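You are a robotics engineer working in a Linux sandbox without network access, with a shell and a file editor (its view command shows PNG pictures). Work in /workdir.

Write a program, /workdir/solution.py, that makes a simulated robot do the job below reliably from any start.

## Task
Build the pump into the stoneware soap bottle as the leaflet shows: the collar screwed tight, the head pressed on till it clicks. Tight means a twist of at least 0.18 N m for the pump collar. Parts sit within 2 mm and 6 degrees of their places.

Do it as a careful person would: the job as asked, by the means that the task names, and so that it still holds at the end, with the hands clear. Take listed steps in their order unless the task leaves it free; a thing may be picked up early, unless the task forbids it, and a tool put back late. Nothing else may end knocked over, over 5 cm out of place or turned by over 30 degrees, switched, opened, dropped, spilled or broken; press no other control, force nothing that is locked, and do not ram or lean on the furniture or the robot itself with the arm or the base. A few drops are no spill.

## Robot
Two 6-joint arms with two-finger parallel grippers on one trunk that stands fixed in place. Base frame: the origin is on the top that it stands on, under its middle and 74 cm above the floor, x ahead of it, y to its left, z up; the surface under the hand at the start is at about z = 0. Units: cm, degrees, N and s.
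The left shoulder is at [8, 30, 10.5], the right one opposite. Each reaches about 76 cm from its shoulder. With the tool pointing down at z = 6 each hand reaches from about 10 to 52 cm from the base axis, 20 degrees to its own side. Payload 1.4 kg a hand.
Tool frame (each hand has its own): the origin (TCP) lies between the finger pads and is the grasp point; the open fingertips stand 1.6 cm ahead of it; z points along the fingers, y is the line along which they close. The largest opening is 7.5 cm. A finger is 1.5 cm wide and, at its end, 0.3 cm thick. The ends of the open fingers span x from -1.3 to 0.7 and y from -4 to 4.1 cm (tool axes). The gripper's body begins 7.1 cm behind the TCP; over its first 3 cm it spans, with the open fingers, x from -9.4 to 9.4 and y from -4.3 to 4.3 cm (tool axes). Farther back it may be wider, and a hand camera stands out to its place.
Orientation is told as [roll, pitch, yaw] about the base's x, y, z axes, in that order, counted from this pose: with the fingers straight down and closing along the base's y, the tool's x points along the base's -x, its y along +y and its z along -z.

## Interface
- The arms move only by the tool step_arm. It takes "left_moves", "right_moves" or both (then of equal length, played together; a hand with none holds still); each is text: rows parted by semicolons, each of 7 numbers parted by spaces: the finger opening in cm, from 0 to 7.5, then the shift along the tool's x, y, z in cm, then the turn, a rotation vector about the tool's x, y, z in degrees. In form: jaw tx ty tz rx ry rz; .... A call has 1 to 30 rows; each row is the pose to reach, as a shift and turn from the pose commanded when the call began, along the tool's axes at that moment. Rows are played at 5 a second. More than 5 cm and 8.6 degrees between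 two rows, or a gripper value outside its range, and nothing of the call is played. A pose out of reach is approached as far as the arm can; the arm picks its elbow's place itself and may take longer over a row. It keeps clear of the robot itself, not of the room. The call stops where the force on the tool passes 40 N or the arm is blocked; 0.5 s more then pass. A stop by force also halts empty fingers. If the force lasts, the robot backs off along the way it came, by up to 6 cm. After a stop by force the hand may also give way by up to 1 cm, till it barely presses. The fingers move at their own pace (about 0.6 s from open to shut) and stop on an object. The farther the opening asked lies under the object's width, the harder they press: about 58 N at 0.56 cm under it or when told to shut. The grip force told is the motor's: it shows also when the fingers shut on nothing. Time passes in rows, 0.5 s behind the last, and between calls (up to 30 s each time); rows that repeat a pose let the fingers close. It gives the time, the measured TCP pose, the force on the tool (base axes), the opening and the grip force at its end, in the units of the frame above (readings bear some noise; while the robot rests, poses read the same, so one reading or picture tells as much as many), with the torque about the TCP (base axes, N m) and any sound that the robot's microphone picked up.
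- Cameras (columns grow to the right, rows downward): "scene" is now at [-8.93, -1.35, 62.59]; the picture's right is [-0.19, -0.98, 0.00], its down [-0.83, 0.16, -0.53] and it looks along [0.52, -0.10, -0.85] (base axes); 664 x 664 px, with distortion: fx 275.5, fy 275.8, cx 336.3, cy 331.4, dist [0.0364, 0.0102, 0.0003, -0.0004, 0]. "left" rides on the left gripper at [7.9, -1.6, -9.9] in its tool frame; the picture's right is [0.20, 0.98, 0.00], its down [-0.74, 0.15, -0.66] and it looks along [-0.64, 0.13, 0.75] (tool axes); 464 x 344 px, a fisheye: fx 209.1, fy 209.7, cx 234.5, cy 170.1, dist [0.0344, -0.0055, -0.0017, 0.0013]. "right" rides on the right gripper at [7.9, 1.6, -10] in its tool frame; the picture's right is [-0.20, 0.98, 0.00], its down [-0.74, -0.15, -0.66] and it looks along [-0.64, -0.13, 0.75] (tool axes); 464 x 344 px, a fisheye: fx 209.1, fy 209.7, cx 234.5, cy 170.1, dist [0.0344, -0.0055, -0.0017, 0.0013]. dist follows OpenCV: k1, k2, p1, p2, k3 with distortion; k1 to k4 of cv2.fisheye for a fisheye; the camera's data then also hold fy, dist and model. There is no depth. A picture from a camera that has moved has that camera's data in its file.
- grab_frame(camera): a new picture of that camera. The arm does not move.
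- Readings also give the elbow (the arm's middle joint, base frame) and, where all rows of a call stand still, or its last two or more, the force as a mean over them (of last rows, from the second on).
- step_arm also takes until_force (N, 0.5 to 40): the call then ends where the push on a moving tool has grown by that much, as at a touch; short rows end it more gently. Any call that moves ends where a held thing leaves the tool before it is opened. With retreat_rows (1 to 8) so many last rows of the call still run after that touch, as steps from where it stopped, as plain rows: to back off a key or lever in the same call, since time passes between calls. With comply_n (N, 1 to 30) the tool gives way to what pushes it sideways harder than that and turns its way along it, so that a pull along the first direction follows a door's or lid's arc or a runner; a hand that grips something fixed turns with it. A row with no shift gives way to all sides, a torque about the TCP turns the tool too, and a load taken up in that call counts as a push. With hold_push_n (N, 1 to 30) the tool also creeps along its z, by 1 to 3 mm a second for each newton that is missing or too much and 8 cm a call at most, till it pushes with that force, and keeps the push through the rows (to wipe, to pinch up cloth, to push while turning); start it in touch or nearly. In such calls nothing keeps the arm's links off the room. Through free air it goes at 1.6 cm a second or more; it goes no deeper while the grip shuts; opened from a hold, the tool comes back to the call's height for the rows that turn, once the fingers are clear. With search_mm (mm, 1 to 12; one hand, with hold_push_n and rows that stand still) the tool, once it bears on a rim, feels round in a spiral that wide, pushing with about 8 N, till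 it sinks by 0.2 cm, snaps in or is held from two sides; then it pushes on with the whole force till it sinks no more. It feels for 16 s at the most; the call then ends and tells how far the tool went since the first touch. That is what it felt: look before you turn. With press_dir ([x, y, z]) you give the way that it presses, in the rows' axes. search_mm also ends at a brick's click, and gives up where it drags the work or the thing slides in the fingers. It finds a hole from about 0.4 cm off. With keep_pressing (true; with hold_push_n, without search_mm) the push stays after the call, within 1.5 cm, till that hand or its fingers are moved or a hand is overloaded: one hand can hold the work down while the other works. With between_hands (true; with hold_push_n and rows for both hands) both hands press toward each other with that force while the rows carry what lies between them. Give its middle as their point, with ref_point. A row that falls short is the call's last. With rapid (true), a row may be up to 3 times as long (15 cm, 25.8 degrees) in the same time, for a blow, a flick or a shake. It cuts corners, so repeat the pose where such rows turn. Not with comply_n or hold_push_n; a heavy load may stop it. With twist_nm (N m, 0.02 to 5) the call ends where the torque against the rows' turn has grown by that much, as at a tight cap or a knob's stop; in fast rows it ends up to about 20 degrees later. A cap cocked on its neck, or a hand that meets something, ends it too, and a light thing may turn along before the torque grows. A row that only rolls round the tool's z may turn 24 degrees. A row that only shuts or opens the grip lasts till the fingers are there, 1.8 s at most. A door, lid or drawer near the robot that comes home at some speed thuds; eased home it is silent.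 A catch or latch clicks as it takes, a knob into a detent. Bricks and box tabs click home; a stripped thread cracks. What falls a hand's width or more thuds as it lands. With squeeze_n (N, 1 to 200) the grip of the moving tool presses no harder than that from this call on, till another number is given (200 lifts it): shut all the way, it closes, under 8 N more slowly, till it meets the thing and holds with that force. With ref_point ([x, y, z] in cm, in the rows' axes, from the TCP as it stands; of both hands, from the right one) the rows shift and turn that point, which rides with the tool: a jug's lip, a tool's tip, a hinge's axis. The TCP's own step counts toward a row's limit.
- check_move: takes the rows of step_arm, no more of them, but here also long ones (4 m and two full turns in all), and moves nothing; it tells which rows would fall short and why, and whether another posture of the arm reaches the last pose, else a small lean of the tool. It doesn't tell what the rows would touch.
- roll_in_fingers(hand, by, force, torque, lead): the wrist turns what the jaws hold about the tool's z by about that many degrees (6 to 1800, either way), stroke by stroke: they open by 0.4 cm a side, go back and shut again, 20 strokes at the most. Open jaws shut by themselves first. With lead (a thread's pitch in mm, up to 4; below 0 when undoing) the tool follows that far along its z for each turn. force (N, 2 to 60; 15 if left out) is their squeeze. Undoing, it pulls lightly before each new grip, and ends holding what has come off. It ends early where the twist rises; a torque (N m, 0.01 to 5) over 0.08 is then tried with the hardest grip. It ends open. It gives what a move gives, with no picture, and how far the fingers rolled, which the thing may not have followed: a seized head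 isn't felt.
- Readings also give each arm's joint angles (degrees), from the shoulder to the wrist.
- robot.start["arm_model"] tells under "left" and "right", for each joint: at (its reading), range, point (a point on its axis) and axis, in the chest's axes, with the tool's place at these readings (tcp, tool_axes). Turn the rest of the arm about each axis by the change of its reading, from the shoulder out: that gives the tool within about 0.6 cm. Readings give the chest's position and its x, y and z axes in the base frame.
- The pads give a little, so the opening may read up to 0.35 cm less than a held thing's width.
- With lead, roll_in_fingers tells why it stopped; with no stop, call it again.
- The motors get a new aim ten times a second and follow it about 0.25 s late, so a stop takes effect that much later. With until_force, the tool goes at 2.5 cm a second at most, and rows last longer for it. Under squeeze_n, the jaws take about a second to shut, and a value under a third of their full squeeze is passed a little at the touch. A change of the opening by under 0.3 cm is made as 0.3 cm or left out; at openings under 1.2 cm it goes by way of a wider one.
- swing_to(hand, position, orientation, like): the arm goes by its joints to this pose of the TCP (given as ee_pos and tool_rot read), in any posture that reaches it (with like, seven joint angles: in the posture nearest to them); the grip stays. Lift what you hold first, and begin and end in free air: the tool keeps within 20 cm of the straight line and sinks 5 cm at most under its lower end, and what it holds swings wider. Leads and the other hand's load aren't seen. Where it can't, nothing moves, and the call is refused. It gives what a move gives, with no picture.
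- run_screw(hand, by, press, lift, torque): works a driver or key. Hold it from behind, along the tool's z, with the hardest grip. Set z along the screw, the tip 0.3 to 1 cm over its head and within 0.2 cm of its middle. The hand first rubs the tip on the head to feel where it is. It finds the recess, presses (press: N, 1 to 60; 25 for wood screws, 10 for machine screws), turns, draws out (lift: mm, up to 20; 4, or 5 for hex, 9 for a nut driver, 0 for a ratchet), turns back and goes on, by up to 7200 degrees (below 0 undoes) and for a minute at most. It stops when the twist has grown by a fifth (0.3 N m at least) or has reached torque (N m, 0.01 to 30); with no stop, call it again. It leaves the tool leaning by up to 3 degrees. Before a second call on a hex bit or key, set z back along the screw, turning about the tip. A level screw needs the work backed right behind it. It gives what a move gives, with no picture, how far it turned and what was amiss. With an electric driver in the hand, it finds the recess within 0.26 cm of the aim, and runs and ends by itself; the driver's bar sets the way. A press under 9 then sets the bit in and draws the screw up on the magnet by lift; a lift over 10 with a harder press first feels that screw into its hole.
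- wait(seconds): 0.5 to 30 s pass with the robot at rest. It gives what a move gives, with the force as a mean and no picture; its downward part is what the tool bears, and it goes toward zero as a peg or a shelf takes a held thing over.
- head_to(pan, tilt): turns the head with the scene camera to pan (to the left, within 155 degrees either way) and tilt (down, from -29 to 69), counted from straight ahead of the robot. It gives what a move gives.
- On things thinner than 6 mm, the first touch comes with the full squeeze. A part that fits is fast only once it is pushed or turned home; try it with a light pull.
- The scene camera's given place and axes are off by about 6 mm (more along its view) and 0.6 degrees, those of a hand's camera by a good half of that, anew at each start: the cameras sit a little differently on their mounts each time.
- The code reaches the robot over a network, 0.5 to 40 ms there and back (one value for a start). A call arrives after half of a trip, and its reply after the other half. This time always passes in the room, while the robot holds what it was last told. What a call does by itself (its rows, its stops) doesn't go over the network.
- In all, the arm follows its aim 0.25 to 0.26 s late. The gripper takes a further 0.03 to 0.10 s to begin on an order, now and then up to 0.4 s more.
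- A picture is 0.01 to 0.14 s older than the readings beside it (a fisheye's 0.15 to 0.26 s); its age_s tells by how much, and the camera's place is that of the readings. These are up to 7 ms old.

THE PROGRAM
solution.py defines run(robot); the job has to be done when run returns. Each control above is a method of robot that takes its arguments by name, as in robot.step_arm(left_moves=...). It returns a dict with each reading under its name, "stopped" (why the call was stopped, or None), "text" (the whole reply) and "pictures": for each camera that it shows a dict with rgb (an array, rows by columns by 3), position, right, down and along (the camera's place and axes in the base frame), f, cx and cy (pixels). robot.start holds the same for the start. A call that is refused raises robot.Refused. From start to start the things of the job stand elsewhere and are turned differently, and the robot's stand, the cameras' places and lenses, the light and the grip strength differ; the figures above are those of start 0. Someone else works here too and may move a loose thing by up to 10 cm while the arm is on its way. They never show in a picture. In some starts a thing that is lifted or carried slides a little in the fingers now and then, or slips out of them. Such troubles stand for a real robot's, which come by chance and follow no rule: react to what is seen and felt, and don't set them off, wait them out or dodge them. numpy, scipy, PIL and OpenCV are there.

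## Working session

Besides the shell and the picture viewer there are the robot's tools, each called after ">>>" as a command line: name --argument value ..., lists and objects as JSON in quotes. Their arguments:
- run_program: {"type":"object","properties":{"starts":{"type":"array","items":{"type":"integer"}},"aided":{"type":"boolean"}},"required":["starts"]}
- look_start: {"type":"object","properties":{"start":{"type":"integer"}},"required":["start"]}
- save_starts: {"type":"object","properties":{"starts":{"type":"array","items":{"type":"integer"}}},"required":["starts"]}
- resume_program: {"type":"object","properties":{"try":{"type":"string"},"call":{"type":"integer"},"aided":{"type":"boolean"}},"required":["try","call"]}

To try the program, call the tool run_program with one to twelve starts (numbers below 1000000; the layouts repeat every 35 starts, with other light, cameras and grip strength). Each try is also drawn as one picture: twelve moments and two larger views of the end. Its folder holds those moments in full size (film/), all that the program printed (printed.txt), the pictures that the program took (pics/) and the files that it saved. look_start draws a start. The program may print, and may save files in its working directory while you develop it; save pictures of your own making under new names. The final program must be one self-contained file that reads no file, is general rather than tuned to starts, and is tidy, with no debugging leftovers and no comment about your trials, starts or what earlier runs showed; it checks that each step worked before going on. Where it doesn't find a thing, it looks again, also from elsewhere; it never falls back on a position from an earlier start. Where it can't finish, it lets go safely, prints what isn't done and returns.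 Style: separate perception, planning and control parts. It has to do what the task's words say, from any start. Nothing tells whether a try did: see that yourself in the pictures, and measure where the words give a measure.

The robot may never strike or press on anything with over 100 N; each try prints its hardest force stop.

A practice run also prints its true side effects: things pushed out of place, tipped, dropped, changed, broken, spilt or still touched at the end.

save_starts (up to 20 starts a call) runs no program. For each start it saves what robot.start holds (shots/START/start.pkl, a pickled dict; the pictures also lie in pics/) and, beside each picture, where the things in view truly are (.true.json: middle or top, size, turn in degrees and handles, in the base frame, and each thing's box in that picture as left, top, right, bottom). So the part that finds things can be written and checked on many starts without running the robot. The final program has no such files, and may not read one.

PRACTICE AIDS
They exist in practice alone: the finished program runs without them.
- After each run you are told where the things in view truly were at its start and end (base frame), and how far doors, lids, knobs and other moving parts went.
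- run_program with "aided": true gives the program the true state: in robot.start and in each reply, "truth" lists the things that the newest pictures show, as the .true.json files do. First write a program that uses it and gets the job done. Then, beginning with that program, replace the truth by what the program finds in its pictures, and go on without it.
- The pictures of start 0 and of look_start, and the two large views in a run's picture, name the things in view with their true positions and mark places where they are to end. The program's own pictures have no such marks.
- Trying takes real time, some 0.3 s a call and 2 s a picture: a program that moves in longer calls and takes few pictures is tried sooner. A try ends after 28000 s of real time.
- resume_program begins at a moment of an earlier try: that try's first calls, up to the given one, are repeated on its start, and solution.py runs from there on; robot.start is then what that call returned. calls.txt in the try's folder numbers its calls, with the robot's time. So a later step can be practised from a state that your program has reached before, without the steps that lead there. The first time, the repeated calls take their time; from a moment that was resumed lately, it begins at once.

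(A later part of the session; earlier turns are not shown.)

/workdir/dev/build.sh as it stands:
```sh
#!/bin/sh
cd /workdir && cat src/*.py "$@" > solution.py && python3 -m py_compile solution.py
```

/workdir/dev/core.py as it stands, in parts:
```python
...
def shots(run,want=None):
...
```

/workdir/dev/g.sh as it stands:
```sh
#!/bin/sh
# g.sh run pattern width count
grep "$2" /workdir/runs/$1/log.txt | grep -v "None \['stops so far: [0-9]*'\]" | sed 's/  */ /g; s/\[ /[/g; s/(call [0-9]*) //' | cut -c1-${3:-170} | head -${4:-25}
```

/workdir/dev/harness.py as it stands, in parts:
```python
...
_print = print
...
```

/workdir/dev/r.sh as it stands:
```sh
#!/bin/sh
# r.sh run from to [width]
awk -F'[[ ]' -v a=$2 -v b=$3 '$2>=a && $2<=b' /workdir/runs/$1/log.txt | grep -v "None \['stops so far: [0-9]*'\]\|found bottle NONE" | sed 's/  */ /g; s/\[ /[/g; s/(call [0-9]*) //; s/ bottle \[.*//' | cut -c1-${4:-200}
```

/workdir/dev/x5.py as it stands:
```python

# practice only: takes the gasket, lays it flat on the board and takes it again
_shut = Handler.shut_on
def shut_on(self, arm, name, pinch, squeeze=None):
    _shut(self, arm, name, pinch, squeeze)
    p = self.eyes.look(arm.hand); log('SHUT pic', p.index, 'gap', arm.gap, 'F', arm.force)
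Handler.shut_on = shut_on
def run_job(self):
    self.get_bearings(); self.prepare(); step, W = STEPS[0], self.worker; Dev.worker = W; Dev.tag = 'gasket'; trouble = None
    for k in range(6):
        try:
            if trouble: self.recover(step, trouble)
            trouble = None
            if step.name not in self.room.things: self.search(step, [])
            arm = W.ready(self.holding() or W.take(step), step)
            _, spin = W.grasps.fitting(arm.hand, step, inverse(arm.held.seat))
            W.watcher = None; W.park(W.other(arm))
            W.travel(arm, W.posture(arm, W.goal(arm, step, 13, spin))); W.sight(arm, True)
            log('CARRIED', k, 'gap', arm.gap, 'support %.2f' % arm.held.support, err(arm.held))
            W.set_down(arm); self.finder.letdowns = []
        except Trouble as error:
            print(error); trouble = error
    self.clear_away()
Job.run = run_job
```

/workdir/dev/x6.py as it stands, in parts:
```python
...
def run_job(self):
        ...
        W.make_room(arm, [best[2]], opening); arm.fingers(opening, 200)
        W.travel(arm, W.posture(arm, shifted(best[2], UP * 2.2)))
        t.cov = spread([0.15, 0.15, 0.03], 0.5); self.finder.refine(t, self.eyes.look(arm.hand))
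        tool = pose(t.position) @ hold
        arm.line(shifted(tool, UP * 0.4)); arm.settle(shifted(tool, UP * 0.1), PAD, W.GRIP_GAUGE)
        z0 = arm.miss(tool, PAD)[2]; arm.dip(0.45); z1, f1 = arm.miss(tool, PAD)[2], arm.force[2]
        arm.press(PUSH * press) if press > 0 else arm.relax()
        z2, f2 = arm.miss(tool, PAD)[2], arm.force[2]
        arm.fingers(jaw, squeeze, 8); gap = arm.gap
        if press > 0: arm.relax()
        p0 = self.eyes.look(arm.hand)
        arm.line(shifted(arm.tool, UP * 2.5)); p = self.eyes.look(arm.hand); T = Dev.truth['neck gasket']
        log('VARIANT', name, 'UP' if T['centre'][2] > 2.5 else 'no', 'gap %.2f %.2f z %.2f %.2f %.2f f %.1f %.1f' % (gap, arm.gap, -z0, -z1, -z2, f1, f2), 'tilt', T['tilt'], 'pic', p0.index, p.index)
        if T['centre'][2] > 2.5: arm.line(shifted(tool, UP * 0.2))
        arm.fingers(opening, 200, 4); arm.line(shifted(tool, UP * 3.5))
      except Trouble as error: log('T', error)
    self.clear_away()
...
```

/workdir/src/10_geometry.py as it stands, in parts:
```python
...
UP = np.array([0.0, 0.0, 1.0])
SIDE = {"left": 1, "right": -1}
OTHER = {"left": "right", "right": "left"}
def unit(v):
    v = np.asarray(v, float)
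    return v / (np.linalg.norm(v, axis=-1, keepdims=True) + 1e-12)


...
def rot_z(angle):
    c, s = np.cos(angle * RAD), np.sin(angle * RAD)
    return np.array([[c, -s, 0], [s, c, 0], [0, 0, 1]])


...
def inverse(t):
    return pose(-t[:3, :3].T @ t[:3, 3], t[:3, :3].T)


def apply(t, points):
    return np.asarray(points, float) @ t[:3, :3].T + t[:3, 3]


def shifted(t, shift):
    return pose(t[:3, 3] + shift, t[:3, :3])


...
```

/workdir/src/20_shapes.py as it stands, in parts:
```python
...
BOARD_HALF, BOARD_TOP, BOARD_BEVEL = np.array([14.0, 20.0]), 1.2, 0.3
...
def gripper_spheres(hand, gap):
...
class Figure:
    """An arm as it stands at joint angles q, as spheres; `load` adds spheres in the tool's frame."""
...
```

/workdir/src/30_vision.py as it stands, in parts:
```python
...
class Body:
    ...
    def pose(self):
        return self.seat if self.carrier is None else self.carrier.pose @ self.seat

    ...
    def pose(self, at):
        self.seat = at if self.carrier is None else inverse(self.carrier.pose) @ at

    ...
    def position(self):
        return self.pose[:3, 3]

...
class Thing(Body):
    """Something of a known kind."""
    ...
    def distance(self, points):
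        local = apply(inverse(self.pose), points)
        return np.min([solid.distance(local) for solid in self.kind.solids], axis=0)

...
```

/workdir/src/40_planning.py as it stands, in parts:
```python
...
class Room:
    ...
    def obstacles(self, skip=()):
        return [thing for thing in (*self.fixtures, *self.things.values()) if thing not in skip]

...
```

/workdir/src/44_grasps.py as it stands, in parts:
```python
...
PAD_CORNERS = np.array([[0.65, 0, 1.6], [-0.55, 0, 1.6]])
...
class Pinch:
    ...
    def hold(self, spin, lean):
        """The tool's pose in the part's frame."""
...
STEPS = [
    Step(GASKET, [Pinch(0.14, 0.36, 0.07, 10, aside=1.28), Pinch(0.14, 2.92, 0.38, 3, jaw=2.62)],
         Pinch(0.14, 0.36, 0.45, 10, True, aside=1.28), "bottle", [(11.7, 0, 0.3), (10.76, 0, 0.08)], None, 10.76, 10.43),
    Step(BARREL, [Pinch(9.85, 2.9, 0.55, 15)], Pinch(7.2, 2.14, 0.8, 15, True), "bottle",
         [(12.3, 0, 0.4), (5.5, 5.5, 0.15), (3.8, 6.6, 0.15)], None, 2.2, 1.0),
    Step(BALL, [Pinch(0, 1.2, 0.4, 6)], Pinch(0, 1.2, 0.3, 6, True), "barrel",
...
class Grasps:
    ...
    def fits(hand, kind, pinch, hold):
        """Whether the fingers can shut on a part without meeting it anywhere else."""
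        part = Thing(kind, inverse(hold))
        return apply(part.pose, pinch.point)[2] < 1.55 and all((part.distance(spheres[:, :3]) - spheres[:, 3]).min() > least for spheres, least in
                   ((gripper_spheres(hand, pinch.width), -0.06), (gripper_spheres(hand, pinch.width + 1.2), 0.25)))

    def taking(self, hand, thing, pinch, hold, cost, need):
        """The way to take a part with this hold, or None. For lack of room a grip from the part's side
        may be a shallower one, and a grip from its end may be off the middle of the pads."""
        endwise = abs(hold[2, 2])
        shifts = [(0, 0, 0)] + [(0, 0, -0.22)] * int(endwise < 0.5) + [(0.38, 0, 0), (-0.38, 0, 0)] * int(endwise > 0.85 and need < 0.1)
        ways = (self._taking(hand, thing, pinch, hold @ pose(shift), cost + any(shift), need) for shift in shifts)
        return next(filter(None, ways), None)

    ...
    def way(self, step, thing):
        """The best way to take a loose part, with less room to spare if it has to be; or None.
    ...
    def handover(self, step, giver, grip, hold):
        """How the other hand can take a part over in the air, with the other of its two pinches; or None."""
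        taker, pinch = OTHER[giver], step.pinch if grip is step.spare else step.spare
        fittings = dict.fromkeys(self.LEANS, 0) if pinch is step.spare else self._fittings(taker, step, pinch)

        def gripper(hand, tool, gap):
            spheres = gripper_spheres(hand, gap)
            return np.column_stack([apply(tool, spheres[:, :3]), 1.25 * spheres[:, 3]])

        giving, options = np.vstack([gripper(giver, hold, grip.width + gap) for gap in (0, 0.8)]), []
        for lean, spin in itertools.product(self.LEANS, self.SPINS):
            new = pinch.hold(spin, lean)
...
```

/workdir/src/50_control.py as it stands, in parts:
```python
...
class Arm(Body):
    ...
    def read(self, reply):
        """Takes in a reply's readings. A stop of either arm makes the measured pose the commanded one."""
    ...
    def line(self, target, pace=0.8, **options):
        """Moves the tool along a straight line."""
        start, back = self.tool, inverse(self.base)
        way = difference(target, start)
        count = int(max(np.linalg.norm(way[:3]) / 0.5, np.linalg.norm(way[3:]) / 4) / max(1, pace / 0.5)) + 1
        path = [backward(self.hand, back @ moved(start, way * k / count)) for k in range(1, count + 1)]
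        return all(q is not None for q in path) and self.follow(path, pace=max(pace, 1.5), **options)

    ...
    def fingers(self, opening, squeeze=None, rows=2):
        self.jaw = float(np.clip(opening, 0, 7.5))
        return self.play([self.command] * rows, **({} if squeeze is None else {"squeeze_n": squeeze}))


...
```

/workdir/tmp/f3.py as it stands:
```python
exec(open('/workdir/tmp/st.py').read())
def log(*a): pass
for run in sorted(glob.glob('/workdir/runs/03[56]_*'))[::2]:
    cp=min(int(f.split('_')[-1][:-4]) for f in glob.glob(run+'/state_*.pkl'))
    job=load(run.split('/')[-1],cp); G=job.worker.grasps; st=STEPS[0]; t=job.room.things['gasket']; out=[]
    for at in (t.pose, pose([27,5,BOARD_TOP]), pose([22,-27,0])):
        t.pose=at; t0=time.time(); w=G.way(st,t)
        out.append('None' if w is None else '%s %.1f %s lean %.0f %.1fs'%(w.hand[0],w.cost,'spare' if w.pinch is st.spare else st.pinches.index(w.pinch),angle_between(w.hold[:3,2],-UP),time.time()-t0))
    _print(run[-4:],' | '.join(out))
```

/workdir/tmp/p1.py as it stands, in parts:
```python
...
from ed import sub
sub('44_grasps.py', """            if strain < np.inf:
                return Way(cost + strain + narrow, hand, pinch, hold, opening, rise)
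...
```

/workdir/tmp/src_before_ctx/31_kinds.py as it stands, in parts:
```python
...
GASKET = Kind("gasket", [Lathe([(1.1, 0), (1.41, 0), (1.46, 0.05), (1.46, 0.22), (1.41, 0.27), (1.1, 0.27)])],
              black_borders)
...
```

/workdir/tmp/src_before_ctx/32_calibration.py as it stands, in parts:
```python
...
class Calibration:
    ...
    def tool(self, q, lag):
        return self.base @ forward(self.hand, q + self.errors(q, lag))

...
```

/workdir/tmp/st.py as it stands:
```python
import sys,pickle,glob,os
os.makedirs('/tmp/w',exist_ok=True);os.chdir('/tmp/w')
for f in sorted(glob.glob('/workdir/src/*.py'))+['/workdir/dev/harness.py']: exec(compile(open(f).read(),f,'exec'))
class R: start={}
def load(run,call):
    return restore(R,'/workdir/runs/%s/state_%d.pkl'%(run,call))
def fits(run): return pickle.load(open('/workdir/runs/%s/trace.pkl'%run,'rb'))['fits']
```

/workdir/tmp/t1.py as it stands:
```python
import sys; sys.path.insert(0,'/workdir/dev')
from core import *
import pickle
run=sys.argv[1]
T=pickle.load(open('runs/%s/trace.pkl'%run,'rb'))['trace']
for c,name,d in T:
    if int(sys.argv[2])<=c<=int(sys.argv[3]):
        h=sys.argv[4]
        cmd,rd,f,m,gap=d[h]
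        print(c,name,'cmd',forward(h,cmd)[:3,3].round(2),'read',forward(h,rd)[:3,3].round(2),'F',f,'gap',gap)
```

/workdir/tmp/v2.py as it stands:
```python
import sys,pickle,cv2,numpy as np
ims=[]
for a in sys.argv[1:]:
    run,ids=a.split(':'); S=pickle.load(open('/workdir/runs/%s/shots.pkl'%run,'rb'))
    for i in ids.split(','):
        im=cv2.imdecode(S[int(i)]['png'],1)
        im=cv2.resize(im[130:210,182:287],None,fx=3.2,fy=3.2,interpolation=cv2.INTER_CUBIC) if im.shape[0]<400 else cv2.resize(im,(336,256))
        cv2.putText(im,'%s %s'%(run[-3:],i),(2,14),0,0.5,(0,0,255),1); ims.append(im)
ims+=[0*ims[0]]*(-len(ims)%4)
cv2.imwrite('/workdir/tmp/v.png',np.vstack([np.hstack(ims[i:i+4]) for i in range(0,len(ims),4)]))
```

```bash
cd /workdir; cat > tmp/e1.py <<'E'
import sys; sys.path.insert(0,'tmp'); from ed import sub
sub('44_grasps.py','''        """How the other hand can take a part over in the air, with the other of its two pinches; or None."""
        taker, pinch = OTHER[giver], step.pinch if grip is step.spare else step.spare
''','''        """How the other hand can take a part over in the air, by its other end or its other wall; or None."""
        pinches = [pinch for pinch in (step.pinch, step.spare) if pinch is not grip or pinch.aside]
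        return next(filter(None, (self._handover(step, giver, grip, hold, pinch) for pinch in pinches)), None)

    def _handover(self, step, giver, grip, hold, pinch):
        taker = OTHER[giver]
''')
E
python3 tmp/e1.py; cat > tmp/f4.py <<'E'
exec(open('/workdir/tmp/st.py').read())
def log(*a): pass
for run,at in (('035_start108',[22,-27,0]),('035_start123',[22,-27,0]),('036_start146',[27,5,BOARD_TOP])):
    cp=min(int(f.split('_')[-1][:-4]) for f in glob.glob('/workdir/runs/'+run+'/state_*.pkl'))
    job=load(run,cp); G=job.worker.grasps; st=STEPS[0]; t=job.room.things['gasket']; t.pose=pose(at)
    _print(run,'near',sorted((round(float(o.distance(t.position[None])[0]),1),o.kind.name) for o in job.room.obstacles([t]))[:2], 'fits',[l for l in G.LEANS if G.fits('left',GASKET,st.pinch,st.pinch.hold(0,l))])
    _print([ (h,sum(bool(G.taking(h,t,st.pinch,st.pinch.hold(s,l),0,0.35)) for s in G.SPINS for l in (-30,-22.5,-15,0))) for h in SIDE])
    t0=time.time(); w=G.way(st,t); _print(w and (w.hand,w.cost,w.pinch is st.pinch,w.pinch is st.spare),time.time()-t0)
E
python3 tmp/f4.py
```

```text
035_start108 near [(10.3, 'peg'), (10.7, 'ball')] fits []
[('left', 0), ('right', 0)]
None 13.838446855545044
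035_start123 near [(8.0, 'collar'), (10.5, 'head')] fits []
[('left', 0), ('right', 0)]
None 15.23270869255066
036_start146 near [(0.0, 'peg'), (6.3, 'peg')] fits []
[('left', 0), ('right', 0)]
('left', np.float64(1.5919845514585047), False, False) 6.1927900314331055
```

```bash
cd /workdir; grep -n "^FINGER_SPHERES" -A3 src/20_shapes.py; cat > tmp/f5.py <<'E'
exec(open('/workdir/tmp/st.py').read())
st=STEPS[0]
for pinch in (st.pinch,st.spare):
  for l in (-37.5,-30,-22.5,-15,0,22.5):
    part=Thing(GASKET,inverse(pinch.hold(0,l)))
    _print(l,apply(part.pose,pinch.point).round(2),[round(float((part.distance(s[:,:3])-s[:,3]).min()),2) for s in (gripper_spheres('left',pinch.width),gripper_spheres('left',pinch.width+1.2))])
E
python3 tmp/f5.py
```

```text
151:FINGER_SPHERES = finger_spheres()
152-FINGER_TIP = [(1.38, -0.43, 0.65, 0, 0.29), (-1.0, -2.56, 0.65, 0.05, 0.69)]
153-FINGER_ROOT = [(-1.0, -2.56, 0.65, 0.05, 0.69), (-4.0, -5.25, 0.65, 0.26, 1.87)]
154-FINGER_HULLS = [loft(*FINGER_TIP), loft(*FINGER_ROOT, (-5.7, -9.5, 0.65, 0.3, 2.25))]
-37.5 [-0.51  1.28  1.54] [-0.18, -0.12]
-30 [-0.52  1.28  1.54] [-0.1, 0.04]
-22.5 [-0.52  1.28  1.54] [-0.02, 0.2]
-15 [-0.53  1.28  1.53] [-0.05, 0.08]
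0 [-0.55  1.28  1.53] [-0.21, -0.19]
22.5 [-0.4   1.28  1.96] [-0.15, -0.17]
-37.5 [0.04 1.28 1.48] [-0.2, -0.22]
-30 [0.07 1.28 1.44] [-0.2, -0.16]
-22.5 [0.09 1.28 1.38] [-0.22, -0.18]
-15 [0.09 1.28 1.31] [-0.24, -0.18]
0 [0.05 1.28 1.15] [-0.22, -0.1]
22.5 [0.01 1.28 1.38] [-0.16, 0.26]
```

```bash
cd /workdir; cat > tmp/e1.py <<'E'
import sys; sys.path.insert(0,'tmp'); from ed import sub
sub('44_grasps.py','''        part = Thing(kind, inverse(hold))
        return apply(part.pose, pinch.point)[2] < 1.55 and all((part.distance(spheres[:, :3]) - spheres[:, 3]).min() > least for spheres, least in
                   ((gripper_spheres(hand, pinch.width), -0.06), (gripper_spheres(hand, pinch.width + 1.2), 0.25)))
''','''        part, give = Thing(kind, inverse(hold)), 0.22 * bool(pinch.aside)

        def room(gap):
            spheres = gripper_spheres(hand, gap)
            return (part.distance(spheres[:, :3]) - spheres[:, 3]).min() + give

        return apply(part.pose, pinch.point)[2] < 1.55 and room(pinch.width) > -0.06 and room(pinch.width + 1.2) > 0.25
''')
E
python3 tmp/e1.py; python3 tmp/f3.py; sed -i 's/^_shut = Handler.shut_on/_shut = Handler.shut_on/; s/for k in range(6)/for k in range(5)/' dev/x5.py; sh dev/build.sh dev/harness.py dev/x5.py
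```

```text
t108 r 0.2 1 lean 15 3.3s | r 2.9 0 lean 15 1.0s | None
t123 r 0.2 1 lean 15 3.7s | r 2.7 0 lean 15 5.7s | None
t129 r 0.2 1 lean 15 3.7s | l 1.9 0 lean 23 1.2s | r 1.6 0 lean 23 1.3s
t135 r 0.3 1 lean 23 2.7s | r 2.5 0 lean 23 0.9s | r 2.7 1 lean 30 12.0s
t141 r 0.2 1 lean 15 3.9s | r 2.6 0 lean 15 1.2s | r 1.6 0 lean 23 1.2s
t146 l 0.3 1 lean 23 2.8s | l 1.6 1 lean 23 6.4s | r 2.4 0 lean 23 0.9s
t149 r 0.2 1 lean 15 4.2s | r 1.6 0 lean 23 1.2s | r 1.6 0 lean 23 1.1s
t157 l 0.3 1 lean 23 3.0s | r 2.4 0 lean 23 0.9s | r 2.1 0 lean 23 1.0s
```

>>> run_program --starts '[1,4,7,12,20]' --aided true

```text
start 1: the program ran to its end; ended at 323 s after 181 calls; force stops 0; side effects: none; picture: runs/039_start1/film.png
truly, at the start (base frame, cm): stoneware bottle middle [30.0, 2.7, 6.4], turned -34.0 degrees; neck gasket middle [22.9, 7.9, 2.3], turned -90.0 degrees; pump barrel middle [22.5, 18.9, 2.2], turned -87.0 degrees; valve ball middle [22.3, -7.6, 2.9], turned -90.0 degrees; pump spring middle [38.3, 16.6, 2.3], turned -81.0 degrees; pump piston middle [22.3, -0.7, 3.0], turned 64.0 degrees; pump collar middle [26.4, -22.0, 1.5], turned -12.0 degrees; pump head middle [14.1, 10.1, 2.3], turned -48.0 degrees; soap pump leaflet middle [59.4, 7.7, 13.3], turned -93.0 degrees; blue work board middle [28.3, 0.3, 2.4], turned -90.0 degrees; salts carton middle [49.5, 60.5, 1.0], turned -175.0 degrees; nail brush middle [61.0, 60.5, 1.1], turned 170.0 degrees; lavender soap middle [49.0, 68.5, 1.1], turned 175.0 degrees
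truly, at the end (base frame, cm): stoneware bottle middle [30.0, 2.7, 6.4], turned -34.0 degrees; neck gasket middle [30.3, -10.2, 1.4], turned -73.0 degrees; pump barrel middle [22.5, 18.9, 2.2], turned -87.0 degrees; valve ball middle [22.3, -7.6, 2.9], turned -90.0 degrees; pump spring middle [38.3, 16.6, 2.3], turned -81.0 degrees; pump piston middle [22.3, -0.7, 3.0], turned 64.0 degrees; pump collar middle [26.4, -22.0, 1.5], turned -12.0 degrees; pump head middle [14.1, 10.1, 2.3], turned -48.0 degrees; blue work board middle [28.3, 0.3, 2.4], turned -90.0 degrees; soap pump leaflet middle [59.4, 7.7, 13.3], turned -93.0 degrees; salts carton middle [49.5, 60.5, 1.0], turned -175.0 degrees; boat funnel middle [4.5, 63.5, 2.2], turned -90.0 degrees
the gasket has not come up with the fingers
the gasket has not come up with the fingers

start 4: the program ran to its end; ended at 269 s after 150 calls; force stops 0; side effects: none; picture: runs/039_start4/film.png
truly, at the start (base frame, cm): stoneware bottle middle [37.9, -3.1, 6.4], turned 82.0 degrees; neck gasket middle [26.1, 7.0, 2.3], turned -83.0 degrees; pump barrel middle [43.1, -11.0, 2.2], turned -165.0 degrees; valve ball middle [27.3, -8.4, 2.9], turned -83.0 degrees; pump spring middle [29.0, 15.9, 2.3], turned 54.0 degrees; pump piston middle [30.8, -6.8, 3.0], turned 15.0 degrees; pump collar middle [27.4, -18.7, 2.7], turned 35.0 degrees; pump head middle [43.6, 8.0, 2.3], turned -22.0 degrees; blue work board middle [32.4, 0.2, 2.4], turned -83.0 degrees; salts carton middle [54.5, 55.5, 1.0], turned -175.0 degrees; soap pump leaflet middle [61.7, 2.4, 13.3], turned -94.0 degrees; lavender soap middle [54.0, 63.5, 1.1], turned 175.0 degrees; nail brush middle [66.0, 55.5, 1.1],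 turned 170.0 degrees; gift box leaflet middle [35.1, 70.0, 13.3], turned 90.0 degrees; upper deck middle [18.5, 65.0, 1.0], turned -90.0 degrees; boat funnel middle [9.5, 58.5, 2.2], turned -90.0 degrees
truly, at the end (base frame, cm): stoneware bottle middle [39.5, 2.6, 6.4], turned 95.0 degrees; neck gasket middle [27.5, 0.0, 1.4], turned -108.0 degrees; pump barrel middle [43.1, -11.0, 2.2], turned -165.0 degrees; valve ball middle [27.3, -8.4, 2.9], turned -83.0 degrees; pump spring middle [29.0, 15.9, 2.3], turned 54.0 degrees; pump piston middle [30.8, -6.8, 3.0], turned 15.0 degrees; pump collar middle [27.4, -18.7, 2.7], turned 35.0 degrees; pump head middle [43.6, 8.0, 2.3], turned -22.0 degrees; blue work board middle [32.4, 0.2, 2.4], turned -83.0 degrees; upper deck middle [18.5, 65.0, 1.0], turned -90.0 degrees; salts carton middle [54.5, 55.5, 1.0], turned -175.0 degrees; gift box leaflet middle [35.1, 70.0, 13.3], turned 90.0 degrees
the bottle has been moved
the gasket has not come up with the fingers

start 7: the program ran to its end; ended at 365 s after 186 calls; force stops 0; side effects: none; picture: runs/039_start7/film.png
truly, at the start (base frame, cm): stoneware bottle middle [37.9, 10.7, 6.4], turned -3.0 degrees; neck gasket middle [27.5, 19.5, 2.3], turned -90.0 degrees; pump barrel middle [46.1, -6.8, 2.2], turned -96.0 degrees; valve ball middle [27.0, 4.0, 2.9], turned -90.0 degrees; pump spring middle [17.5, 12.5, 1.1], turned -93.0 degrees; pump piston middle [32.8, 16.9, 3.0], turned -162.0 degrees; pump collar middle [32.9, 24.4, 2.7], turned -127.0 degrees; pump head middle [21.3, 19.8, 2.3], turned -108.0 degrees; blue work board middle [33.0, 12.0, 2.4], turned -90.0 degrees; soap pump leaflet middle [59.3, 17.5, 13.3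], turned -90.0 degrees
truly, at the end (base frame, cm): stoneware bottle middle [37.9, 10.7, 6.4], turned -3.0 degrees; neck gasket middle [25.8, 13.0, 1.4], turned 38.0 degrees; pump barrel middle [46.2, -6.8, 2.2], turned -96.0 degrees; valve ball middle [27.0, 4.0, 2.9], turned -90.0 degrees; pump spring middle [17.5, 12.5, 1.1], turned -93.0 degrees; pump piston middle [32.8, 16.9, 3.0], turned -162.0 degrees; pump collar middle [32.9, 24.4, 2.7], turned -127.0 degrees; pump head middle [21.3, 19.8, 2.3], turned -108.0 degrees; blue work board middle [33.0, 12.0, 2.4], turned -90.0 degrees; soap pump leaflet middle [59.3, 17.5, 13.3], turned -90.0 degrees

start 12: the program ran to its end; ended at 277 s after 148 calls; force stops 0; side effects: none; picture: runs/039_start12/film.png
truly, at the start (base frame, cm): stoneware bottle middle [29.0, -8.0, 6.4], turned -90.0 degrees; neck gasket middle [22.5, -0.5, 2.3], turned -90.0 degrees; pump barrel middle [43.6, -6.3, 1.5], turned -149.0 degrees; valve ball middle [22.0, -16.0, 2.9], turned -90.0 degrees; pump spring middle [14.8, -2.7, 2.3], turned -52.0 degrees; pump piston middle [34.5, -15.5, 3.0], turned -90.0 degrees; pump collar middle [16.7, 5.0, 2.7], turned -92.0 degrees; pump head middle [25.5, 6.9, 2.3], turned 76.0 degrees; salts carton middle [49.5, 50.5, 1.0], turned -175.0 degrees; soap pump leaflet middle [57.6, -9.4, 13.3], turned -93.0 degrees; blue work board middle [28.0, -8.0, 2.4], turned -90.0 degrees; nail brush middle [61.0, 50.5, 1.1], turned 170.0 degrees; lavender soap middle [49.0, 58.5, 1.1], turned 175.0 degrees; gift box leaflet middle [30.1, 65.0, 13.3], turned 90.0 degrees; balm tin middle [60.5, 58.5, 1.0], turned 90.0 degrees; upper deck middle [13.5, 60.0, 1.0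], turned -90.0 degrees
truly, at the end (base frame, cm): stoneware bottle middle [19.6, -9.1, 6.4], turned -90.0 degrees; neck gasket middle [27.7, -6.7, 1.4], turned 72.0 degrees; pump barrel middle [43.6, -6.3, 1.5], turned -149.0 degrees; valve ball middle [22.0, -16.0, 2.9], turned -90.0 degrees; pump spring middle [14.8, -2.7, 2.3], turned -52.0 degrees; pump piston middle [34.5, -15.5, 3.0], turned -90.0 degrees; pump collar middle [16.7, 5.0, 2.7], turned -92.0 degrees; pump head middle [25.5, 6.9, 2.3], turned 76.0 degrees; blue work board middle [28.0, -8.0, 2.4], turned -90.0 degrees; salts carton middle [49.5, 50.5, 1.0], turned -175.0 degrees; gift box leaflet middle [30.1, 65.0, 13.3], turned 90.0 degrees; boat funnel middle [4.5, 53.5, 2.2], turned -90.0 degrees; upper deck middle [13.5, 60.0, 1.0], turned -90.0 degrees; soap pump leaflet middle [57.6, -9.4, 13.3], turned -93.0 degrees; lavender soap middle [49.0, 58.5, 1.1], turned 175.0 degrees; boat funnel middle [4.5, 59.0, 2.2], turned -90.0 degrees
the bottle has been moved
the gasket has not come up with the fingers

start 20: the program ran to its end; ended at 340 s after 188 calls; force stops 1, the hardest at 40 N; side effects: none; picture: runs/039_start20/film.png
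truly, at the start (base frame, cm): stoneware bottle middle [39.5, 7.6, 6.4], turned 45.0 degrees; neck gasket middle [28.4, 10.9, 2.3], turned -93.0 degrees; pump barrel middle [27.0, 19.5, 2.2], turned -9.0 degrees; valve ball middle [27.1, -4.6, 2.9], turned -93.0 degrees; pump spring middle [22.8, -7.5, 2.3], turned 8.0 degrees; pump piston middle [30.0, 1.8, 3.0], turned 144.0 degrees; pump collar middle [26.5, -19.0, 1.5], turned 53.0 degrees; pump head middle [31.7, -9.2, 2.3], turned 157.0 degrees; blue work board middle [33.5, 3.1, 2.4], turned -93.0 degrees; soap pump leaflet middle [63.7, 7.4, 13.3], turned -95.0 degrees; salts carton middle [54.5, 60.5, 1.0], turned -175.0 degrees; nail brush middle [66.0, 60.5, 1.1], turned 170.0 degrees; lavender soap middle [54.0, 68.5, 1.1], turned 175.0 degrees
truly, at the end (base frame, cm): stoneware bottle middle [39.5, 7.6, 6.4], turned 45.0 degrees; neck gasket middle [39.5, 7.8, 11.8], turned 1.0 degrees; pump barrel middle [27.1, 19.5, 2.2], turned -9.0 degrees; valve ball middle [27.1, -4.6, 2.9], turned -93.0 degrees; pump spring middle [22.8, -7.5, 2.3], turned 8.0 degrees; pump piston middle [30.0, 1.8, 3.0], turned 144.0 degrees; pump collar middle [26.5, -19.0, 1.5], turned 53.0 degrees; pump head middle [31.7, -9.2, 2.3], turned 157.0 degrees; blue work board middle [33.5, 3.1, 2.4], turned -93.0 degrees; soap pump leaflet middle [63.7, 7.4, 13.3], turned -95.0 degrees; salts carton middle [54.5, 60.5, 1.0], turned -175.0 degrees; upper deck middle [18.5, 70.0, 1.0], turned -90.0 degrees
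the gasket has not come up with the fingers
the gasket has not come up with the fingers
the gasket has slipped out of the fingers
```

```bash
cd /workdir; for r in 1 4 7 12 20; do echo $r; sh dev/g.sh 039_start$r "WAY gasket\|SHUT\|SAYS\|CARRIED\|handover\|Error" 85 40 | sed 's/gasket //; s/ q \[.*//; s/ open .*//; s/ F \[.*//; s/^\[\([0-9]*\) [0-9]*s\]//; s/support //' | tr '\n' ';' | cut -c1-1100; echo; done
```

```text
1
 WAY cost 0.2 right 1 lean 15; SHUT pic 30 gap 2.83; CARRIED 0 gap 2.83 0.93 err [-0.21 -0.09 0.01] T3; WAY cost 1.6 left 0 lean 23; SHUT pic 39 gap 0.14; CARRIED 1 gap 0.14 0.11 err [0.22 0.14 -0.26] T3; WAY cost 1.6 left 0 lean 23; SHUT pic 49 gap 0.14; CARRIED 2 gap 0.14 0.12 err [0.04 -0.04 -0.14]; WAY cost 1.6 left 0 lean 23; SHUT pic 59 gap 0.0; SAYS the has not come up with the fingers; WAY cost 1.6 left 0 lean 23; SHUT pic 67 gap 0.0; SAYS the has not come up with the fingers;

4
 WAY cost 0.2 right 1 lean 23; SHUT pic 30 gap 2.83; CARRIED 0 gap 2.83 0.66 err [-0.39 0.04 0.06]; SAYS the bottle has been moved; CARRIED 1 gap 2.83 0.69 err [-0.21 -0.01 0.08]; WAY cost 2.4 right 0 lean 30; SHUT pic 41 gap 0.16; CARRIED 2 gap 0.16 0.07 err [-0.17 0.17 -0.25]; WAY cost 2.1 right 0 lean 30; SHUT pic 49 gap 0.16; CARRIED 3 gap 0.16 0.11 err [-0.02 0.16 -0.27]; WAY cost 2.5 left 0 lean 23; SHUT pic 58 gap 0.0; SAYS the has not come up with the fingers;

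7
 WAY cost 0.2 left 1 lean 15; SHUT pic 29 gap 2.92; CARRIED 0 gap 2.92 0.65 err [-0.16 0.11 0.06]; WAY cost 1.6 left 0 lean 23; SHUT pic 39 gap 0.14; CARRIED 1 gap 0.14 0.11 err [-0.14 -0.17 -0.08] T4; WAY cost 1.6 left 0 lean 23; SHUT pic 47 gap 0.16; CARRIED 2 gap 0.16 0.07 err [-0.3 -0.24 -0.03]; WAY cost 1.6 left 0 lean 23; SHUT pic 57 gap 0.16; CARRIED 3 gap 0.14 0.12 err [-0.14 0.03 0.03] T3; WAY cost 1.6 left 0 lean 23; SHUT pic 65 gap 0.16; CARRIED 4 gap 0.16 0.12 err [-0.17 -0.12 -0.07];

12
 WAY cost 0.2 right 1 lean 15; SHUT pic 30 gap 2.82; SAYS the bottle has been moved; CARRIED 1 gap 2.82 0.77 err [-0.28 -0.01 0.04] T6; WAY cost 1.7 left 0 lean 23; SHUT pic 40 gap 0.0; SAYS the has not come up with the fingers; WAY cost 1.8 right 0 lean 23; SHUT pic 47 gap 0.15; CARRIED 3 gap 0.15 0.09 err [-0.14 -0. -0.05] T2; WAY cost 1.6 right 0 lean 23; SHUT pic 55 gap 0.15; CARRIED 4 gap 0.15 0.11 err [-0.03 0.02 -0.07] T4;

20
 WAY cost 0.2 left 1 lean 15; SHUT pic 29 gap 2.86; CARRIED 0 gap 2.86 0.66 err [-0.11 0.16 0.09]; WAY cost 1.9 left 0 lean 15; SHUT pic 39 gap 0.4; SAYS the has not come up with the fingers; WAY cost 2.0 left 0 lean 15; SHUT pic 47 gap 0.0; SAYS the has not come up with the fingers; WAY cost 1.9 left 0 lean 15; SHUT pic 58 gap 0.14; CARRIED 3 gap 0.13 0.15 err [0.03 -0. -0.1 ] T3; WAY cost 1.5 left 0 lean 23; SHUT pic 68 gap 0.14; SAYS the has slipped out of the fingers;
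```

```bash
cd /workdir; python3 tmp/v2.py 039_start1:39,43,59,67 039_start7:39,43 039_start20:39,47; sh dev/r.sh 039_start20 150 190 210 | grep -v "fill\|rival"; sh dev/r.sh 039_start1 138 160 170 | grep -v "fill\|rival"
```

```text
[150 264s] measured #11 pics [60] | bottle 0.80/168 t0.0 err [0.08 0.09 0. ] | gasket 0.15/66 t1.8 err [0.03 -0. -0.1 ] T3
[150 264s] CARRIED 3 gap 0.13 support 0.15 err [0.03 -0. -0.1 ] T3
[163 290s] measured #12 pics [64] | gasket 0.97/123 t0.9 err [0.01 -0.05 -0.04]
[163 290s] WAY gasket cost 1.5 left 0 lean 23 open 1.6600000000000001 cpu 49
[169 303s] measured #13 pics [67] | gasket 0.96/78 t1.1 err [0.03 0.03 -0.05]
[174 310s] before grip gasket pad off [0.03 -0.02 0.06] gap 1.63 q [-36. 56. -38. 70. -22. -100.] lag [-0.03 0.09 0.11 -0.08 -0.11 0. ]
[176 313s] SHUT pic 68 gap 0.14 F [1.3 -1.1 0.3]
[176 313s] gripped gasket pad off [-0.01 -0.01 0.12] gap 0.14 q [-36. 56. -38. 70. -22. -100.] lag [-0.05 0.09 0.11 -0.18 0.09 0. ]
[182 328s] measured #14 pics [70] | bottle 0.81/153 t0.0 err [0.07 0.09 0. ] | gasket 0.14/68 t1.1 err [0. 0.01 0.19] T8
[182 328s] SAYS the gasket has slipped out of the fingers
[188 340s] END TRUE bottle origin [0. 0. 0.] tilt 0 yaw 45.0
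[188 340s] END TRUE gasket origin [0. 0.2 10.46] tilt 0 yaw 1.0
[188 340s] END TRUE barrel origin [-12.4 11.9 -4.39] tilt 84 yaw -9.0
[188 340s] END TRUE ball origin [-12.4 -12.2 1.7] tilt 0 yaw -93.0
[188 340s] END TRUE spring origin [-16.7 -15.1 0. ] tilt 0 yaw 8.0
[188 340s] END TRUE piston origin [-9.5 -5.8 0.01] tilt 0 yaw 144.0
[188 340s] END TRUE collar origin [-13. -26.6 -1.17] tilt 0 yaw 53.0
[188 340s] END TRUE head origin [-7.8 -16.8 -0. ] tilt 0 yaw 157.0
[188 340s] real 639 s cpu 50 s, 188 calls, 72 pictures
[142 263s] measured #10 pics [58] | gasket 0.96/80 t0.6 err [-0.06 0.01 -0.04]
[147 269s] before grip gasket pad off [-0.03 -0.03 0.01] gap 1.65 q [-47. 56. -38. 75. -22. -84.] lag [0.03 0.08 -0.02 -0.11 0.07 -0. ]
[148 271s] NOTE step_arm stopped in row 1 (left hand): the held thing left the tool; the commanded pose is now the measured one ['stopped in row 1 (left hand): the held t
[149 271s] SHUT pic 59 gap 0.0 F [0.1 0.5 0.3]
[149 271s] gripped gasket pad off [-0.15 -0.2 0.2 ] gap 0.0 q [-47. 56. -38. 75. -23. -84.] lag [0. 0. 0. 0. 0. 0.]
[151 272s] measured #11 pics [60] | bottle 0.81/199 t0.0 err [-0.12 0.04 0. ] | gasket 0.07/65 t1.3 err [-0.31 -0.33 2.29]
[152 274s] SAYS the gasket has not come up with the fingers
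```

View /workdir/tmp/v.png

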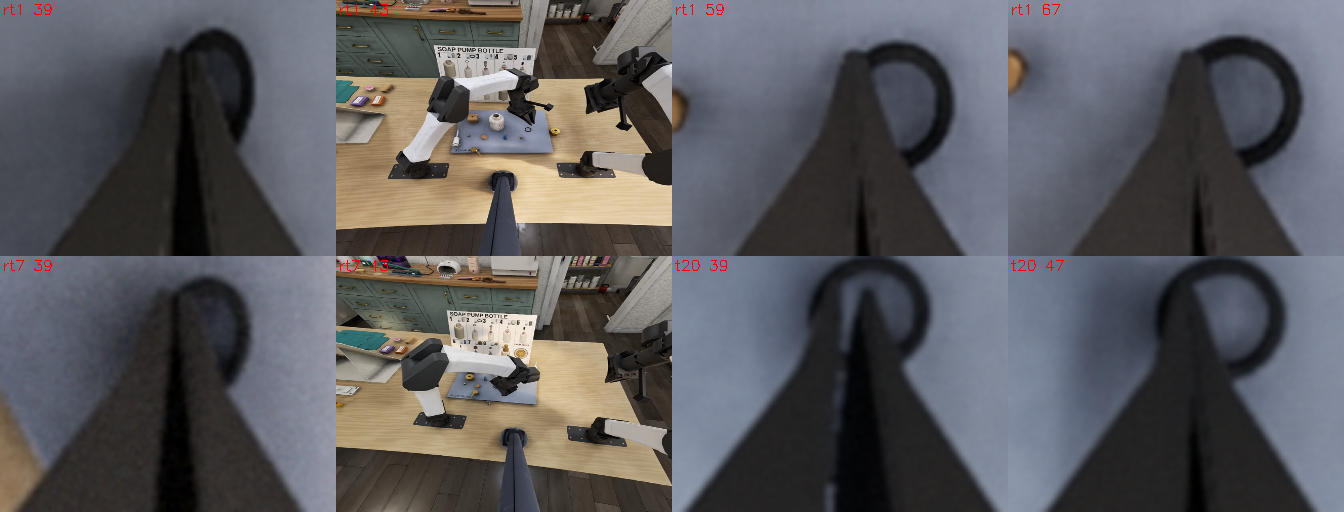

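```bash
cd /workdir; grep -n "NOTE" runs/039_start20/log.txt | grep -v "None \['stops so far: [0-9]*'\]" | cut -c1-260; c=$(grep "NOTE.*force" runs/039_start20/log.txt | head -1 | sed 's/^\[\([0-9]*\).*/\1/'); sh dev/r.sh 039_start20 $((c-14)) $((c+6)) 170 | grep -v "fill\|rival\|NOTE"; python3 tmp/t1.py 039_start20 $((c-6)) $((c+2)) left
```

```text
29:[84 155s] NOTE step_arm stopped in row 1 (left hand): the force on the tool passed its limit at 40 N (the readings are from after the stop); the commanded pose is now the measured one ['stopped in row 1 (left hand): the force on the tool passed its limit at
[74 141s] measured #4 pics [38] | gasket 0.97/86 t0.3 err [-0.04 0.04 -0.06]
[83 154s] before grip gasket pad off [-0.06 -0.03 0.07] gap 1.64 q [-56. 50. -29. 76. 13. 73.] lag [0.06 0.04 0.07 -0.1 -0.07 0. ]
[85 155s] SHUT pic 39 gap 0.4 F [-0.1 -0.7 0.1]
[85 155s] gripped gasket pad off [0.25 -0.32 1.13] gap 0.4 q [-56. 49. -30. 76. 14. 73.] lag [0. 0. 0. 0. 0. 0.]
[87 157s] measured #5 pics [40] | bottle 0.98/170 t0.0 err [0.03 0.09 0. ] | gasket 0.06/77 t0.5 err [0.34 -0.08 2.69]
[88 159s] SAYS the gasket has not come up with the fingers
78 step_arm cmd [37.87 -2.93  3.21] read [37.59 -2.77  3.23] F [ 0.  -2.2  0.8] gap 1.64
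79 step_arm cmd [37.76 -2.59  3.01] read [37.63 -2.72  3.2 ] F [ 0.3 -1.3  2.3] gap 1.64
80 step_arm cmd [37.35 -2.81  3.05] read [37.58 -2.73  3.22] F [ 0.5 -0.9  0.5] gap 1.64
81 step_arm cmd [37.35 -2.87  3.04] read [37.54 -2.74  3.19] F [-1.   1.1 -0.1] gap 1.64
82 step_arm cmd [37.46 -2.51  1.94] read [37.55 -2.74  3.14] F [-1.8  1.   2. ] gap 1.64
83 step_arm cmd [37.55 -2.74  3.14] read [37.53 -2.76  3.21] F [1.  0.4 0.4] gap 1.64
84 step_arm cmd [37.83 -3.06  4.28] read [37.83 -3.06  4.28] F [-0.1 -0.7  0.1] gap 0.4
86 step_arm cmd [38.35 -2.77  8.04] read [37.99 -2.58  7.09] F [-2.1  2.3 -0.8] gap 0.0
```

```bash
cd /workdir; python3 - <<'E'
import re
s=open('dev/x6.py').read()
s=re.sub(r"VARIANTS = \[.*?\)\]\n", """VARIANTS = [('A2.0', -22.5, 0, 2.0, 10, 0), ('B0s4', -22.5, 0, 0, 4, 0), ('C2.2', -30, 0, 2.2, 200, 0), ('Dwall.2', -22.5, 1.28, 0.2, 200, 0),
            ('Ewall2', -22.5, 1.28, 0.35, 200, 0), ('Freopen', -22.5, 0, 2.0, 200, 0), ('G2.8', -22.5, 0, 2.78, 200, 0)]
""", s, flags=re.S)
s=s.replace("arm.fingers(jaw, squeeze, 8); gap = arm.gap","arm.fingers(jaw, squeeze, 8); gap = arm.gap\n        if name[0] == 'E': arm.fingers(0, 3, 6)")
s=s.replace("arm.line(shifted(arm.tool, UP * 2.5)); p =","arm.line(shifted(arm.tool, UP * 2.5))\n        if name[0] == 'F': arm.fingers(2.65, 200, 4)\n        p =")
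open('dev/x6.py','w').write(s)
E
sh dev/build.sh dev/harness.py dev/x6.py
```

```text
(no output)
```

>>> run_program --starts '[1,12,20]' --aided true

```text
start 1: the program ran to its end; ended at 400 s after 319 calls; force stops 0; side effects: none; picture: runs/040_start1/film.png
truly, at the start (base frame, cm): stoneware bottle middle [30.0, 2.7, 6.4], turned -34.0 degrees; neck gasket middle [22.9, 7.9, 2.3], turned -90.0 degrees; pump barrel middle [22.5, 18.9, 2.2], turned -87.0 degrees; valve ball middle [22.3, -7.6, 2.9], turned -90.0 degrees; pump spring middle [38.3, 16.6, 2.3], turned -81.0 degrees; pump piston middle [22.3, -0.7, 3.0], turned 64.0 degrees; pump collar middle [26.4, -22.0, 1.5], turned -12.0 degrees; pump head middle [14.1, 10.1, 2.3], turned -48.0 degrees; soap pump leaflet middle [59.4, 7.7, 13.3], turned -93.0 degrees; blue work board middle [28.3, 0.3, 2.4], turned -90.0 degrees; salts carton middle [49.5, 60.5, 1.0], turned -175.0 degrees; nail brush middle [61.0, 60.5, 1.1], turned 170.0 degrees; lavender soap middle [49.0, 68.5, 1.1], turned 175.0 degrees
truly, at the end (base frame, cm): stoneware bottle middle [30.0, 2.7, 6.4], turned -34.0 degrees; neck gasket middle [37.3, -5.4, 1.4], turned -90.0 degrees; pump barrel middle [22.5, 18.9, 2.2], turned -87.0 degrees; valve ball middle [22.3, -7.6, 2.9], turned -90.0 degrees; pump spring middle [38.3, 16.6, 2.3], turned -81.0 degrees; pump piston middle [22.3, -0.7, 3.0], turned 64.0 degrees; pump collar middle [26.4, -22.0, 1.5], turned -12.0 degrees; pump head middle [14.1, 10.1, 2.3], turned -48.0 degrees; blue work board middle [28.3, 0.3, 2.4], turned -90.0 degrees; soap pump leaflet middle [59.4, 7.7, 13.3], turned -93.0 degrees; salts carton middle [49.5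, 60.5, 1.0], turned -175.0 degrees

start 12: the program ran to its end; ended at 385 s after 304 calls; force stops 0; side effects: none; picture: runs/040_start12/film.png
truly, at the start (base frame, cm): stoneware bottle middle [29.0, -8.0, 6.4], turned -90.0 degrees; neck gasket middle [22.5, -0.5, 2.3], turned -90.0 degrees; pump barrel middle [43.6, -6.3, 1.5], turned -149.0 degrees; valve ball middle [22.0, -16.0, 2.9], turned -90.0 degrees; pump spring middle [14.8, -2.7, 2.3], turned -52.0 degrees; pump piston middle [34.5, -15.5, 3.0], turned -90.0 degrees; pump collar middle [16.7, 5.0, 2.7], turned -92.0 degrees; pump head middle [25.5, 6.9, 2.3], turned 76.0 degrees; salts carton middle [49.5, 50.5, 1.0], turned -175.0 degrees; soap pump leaflet middle [57.6, -9.4, 13.3], turned -93.0 degrees; blue work board middle [28.0, -8.0, 2.4], turned -90.0 degrees; nail brush middle [61.0, 50.5, 1.1], turned 170.0 degrees; lavender soap middle [49.0, 58.5, 1.1], turned 175.0 degrees; gift box leaflet middle [30.1, 65.0, 13.3], turned 90.0 degrees; balm tin middle [60.5, 58.5, 1.0], turned 90.0 degrees; upper deck middle [13.5, 60.0, 1.0], turned -90.0 degrees
truly, at the end (base frame, cm): stoneware bottle middle [29.0, -8.0, 6.4], turned -90.0 degrees; neck gasket middle [24.1, -22.3, 1.4], turned -136.0 degrees; pump barrel middle [43.6, -6.3, 1.5], turned -149.0 degrees; valve ball middle [22.0, -16.0, 2.9], turned -90.0 degrees; pump spring middle [14.8, -2.7, 2.3], turned -52.0 degrees; pump piston middle [34.5, -15.5, 3.0], turned -90.0 degrees; pump collar middle [16.7, 5.0, 2.7], turned -93.0 degrees; pump head middle [25.5, 6.9, 2.3], turned 76.0 degrees; blue work board middle [28.0, -8.0, 2.4], turned -90.0 degrees; salts carton middle [49.5,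 50.5, 1.0], turned -175.0 degrees; gift box leaflet middle [30.1, 65.0, 13.3], turned 90.0 degrees; upper deck middle [13.5, 60.0, 1.0], turned -90.0 degrees; soap pump leaflet middle [57.6, -9.4, 13.3], turned -93.0 degrees; lavender soap middle [49.0, 58.5, 1.1], turned 175.0 degrees; nail brush middle [61.0, 50.5, 1.1], turned 170.0 degrees

start 20: the program ran to its end; ended at 390 s after 303 calls; force stops 0; side effects: none; picture: runs/040_start20/film.png
truly, at the start (base frame, cm): stoneware bottle middle [39.5, 7.6, 6.4], turned 45.0 degrees; neck gasket middle [28.4, 10.9, 2.3], turned -93.0 degrees; pump barrel middle [27.0, 19.5, 2.2], turned -9.0 degrees; valve ball middle [27.1, -4.6, 2.9], turned -93.0 degrees; pump spring middle [22.8, -7.5, 2.3], turned 8.0 degrees; pump piston middle [30.0, 1.8, 3.0], turned 144.0 degrees; pump collar middle [26.5, -19.0, 1.5], turned 53.0 degrees; pump head middle [31.7, -9.2, 2.3], turned 157.0 degrees; blue work board middle [33.5, 3.1, 2.4], turned -93.0 degrees; soap pump leaflet middle [63.7, 7.4, 13.3], turned -95.0 degrees; salts carton middle [54.5, 60.5, 1.0], turned -175.0 degrees; nail brush middle [66.0, 60.5, 1.1], turned 170.0 degrees; lavender soap middle [54.0, 68.5, 1.1], turned 175.0 degrees
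truly, at the end (base frame, cm): stoneware bottle middle [39.5, 7.6, 6.4], turned 45.0 degrees; neck gasket middle [37.1, -1.8, 1.4], turned 137.0 degrees; pump barrel middle [27.1, 19.5, 2.2], turned -9.0 degrees; valve ball middle [27.1, -4.5, 2.9], turned -93.0 degrees; pump spring middle [22.8, -7.5, 2.3], turned 8.0 degrees; pump piston middle [30.0, 1.8, 3.0], turned 144.0 degrees; pump collar middle [26.5, -19.0, 1.5], turned 53.0 degrees; pump head middle [31.7, -9.1, 2.3], turned 157.0 degrees; blue work board middle [33.5, 3.1, 2.4], turned -93.0 degrees; salts carton middle [54.5, 60.5, 1.0], turned -175.0 degrees; soap pump leaflet middle [63.7, 7.4, 13.3], turned -95.0 degrees; upper deck middle [18.5, 70.0, 1.0], turned -90.0 degrees
```

```bash
cd /workdir; grep -h "VARIANT\|NOWAY\|TILTED\|\] T \|Error" runs/040_start*/log.txt | sed 's/^\[[^]]*\] //; s/VARIANT //; s/ z .*tilt/ t/' | sort -s -k1,1 | awk '{k=$1; $1=""; a[k]=a[k] ";" $0} END {for (k in a) print k a[k]}' | sort
```

```text
A2.0; UP gap 1.89 1.89 t 0 pic 34 35; no gap 1.96 1.96 t 0 pic 69 70; UP gap 1.92 1.92 t 0 pic 35 36; UP gap 1.86 1.86 t 1 pic 70 71; UP gap 1.95 1.95 t 1 pic 34 35; UP gap 1.88 1.88 t 1 pic 70 71
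B0s4; UP gap 1.65 1.65 t 0 pic 39 40; UP gap 1.65 1.65 t 0 pic 74 75; UP gap 1.89 1.89 t 0 pic 40 41; UP gap 1.83 1.83 t 1 pic 75 76; UP gap 1.71 1.71 t 1 pic 39 40; UP gap 1.64 1.64 t 3 pic 75 76
C2.2; UP gap 2.17 2.17 t 0 pic 44 45; no gap 2.24 2.24 t 0 pic 79 80; UP gap 2.20 2.20 t 0 pic 45 46; UP gap 2.23 2.23 t 0 pic 80 81; UP gap 2.22 2.22 t 1 pic 45 46; UP gap 2.04 2.04 t 0 pic 80 81
Dwall.2; UP gap 0.21 0.21 t 2 pic 49 50; UP gap 0.24 0.21 t 1 pic 84 85; UP gap 0.25 0.22 t 2 pic 50 51; UP gap 0.22 0.22 t 0 pic 85 86; UP gap 0.11 0.25 t 1 pic 50 51; UP gap 0.24 0.24 t 1 pic 85 86
Ewall2; UP gap 0.38 0.17 t 1 pic 54 55; UP gap 0.45 0.17 t 1 pic 89 90; UP gap 0.28 0.15 t 1 pic 55 56; UP gap 0.28 0.15 t 1 pic 90 91; UP gap 0.30 0.16 t 0 pic 55 56; UP gap 0.30 0.19 t 2 pic 90 91
Freopen; no gap 2.03 2.62 t 0 pic 59 60; no gap 1.99 2.59 t 0 pic 94 95; no gap 2.01 2.60 t 0 pic 60 61; no gap 2.01 2.60 t 0 pic 95 96; no gap 2.01 2.60 t 0 pic 60 61; no gap 2.04 2.63 t 0 pic 95 96
G2.8; no gap 2.76 2.76 t 0 pic 64 65; UP gap 2.83 2.83 t 0 pic 99 100; no gap 2.79 2.79 t 0 pic 65 66; UP gap 2.79 2.79 t 0 pic 100 101; no gap 2.81 2.81 t 0 pic 65 66; no gap 2.77 2.75 t 0 pic 100 101
```

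```bash
cd /workdir; cat > tmp/f6.py <<'E'
exec(open('/workdir/tmp/st.py').read())
import re
for key in ('B0s4','Ewall2'):
  for r in ('1','12','20'):
    S=pickle.load(open('/workdir/runs/040_start%s/shots.pkl'%r,'rb'))
    for l in open('/workdir/runs/040_start%s/log.txt'%r):
        if 'VARIANT '+key in l:
            s=S[int(l.split()[-1])]; a=s['arms'][s['camera']]; tool=Figure(s['camera'],a['base'],a['angles'],a['gap']).tool
            B=s['truth']['blue work board']; W=s['board']@inverse(pose([*B['centre'][:2],0],rot_z(B['yaw']+90)))
            c=apply(W,s['truth']['neck gasket']['centre']); d=c-apply(tool,PAD_CORNERS[1]); y=tool[:3,1]
            _print(key,r,'along %.2f across %.2f up %.2f'%(d@unit(np.cross(y,UP)),d@y,d[2]))
E
python3 tmp/f6.py; python3 tmp/v2.py 040_start1:40,55 040_start12:41,76
```

```text
B0s4 1 along -0.17 across 0.03 up 0.13
B0s4 1 along 0.15 across 0.04 up 0.09
B0s4 12 along -0.15 across -0.08 up 0.15
B0s4 12 along 0.02 across -0.05 up 0.15
B0s4 20 along -0.16 across 0.05 up 0.02
B0s4 20 along -0.14 across 0.06 up 0.05
Ewall2 1 along -0.02 across -1.19 up 0.07
Ewall2 1 along -0.02 across -1.16 up 0.06
Ewall2 12 along 0.01 across -1.27 up 0.03
Ewall2 12 along -0.03 across -1.27 up 0.09
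Ewall2 20 along -0.07 across -1.24 up -0.06
Ewall2 20 along -0.07 across -1.22 up 0.10
```

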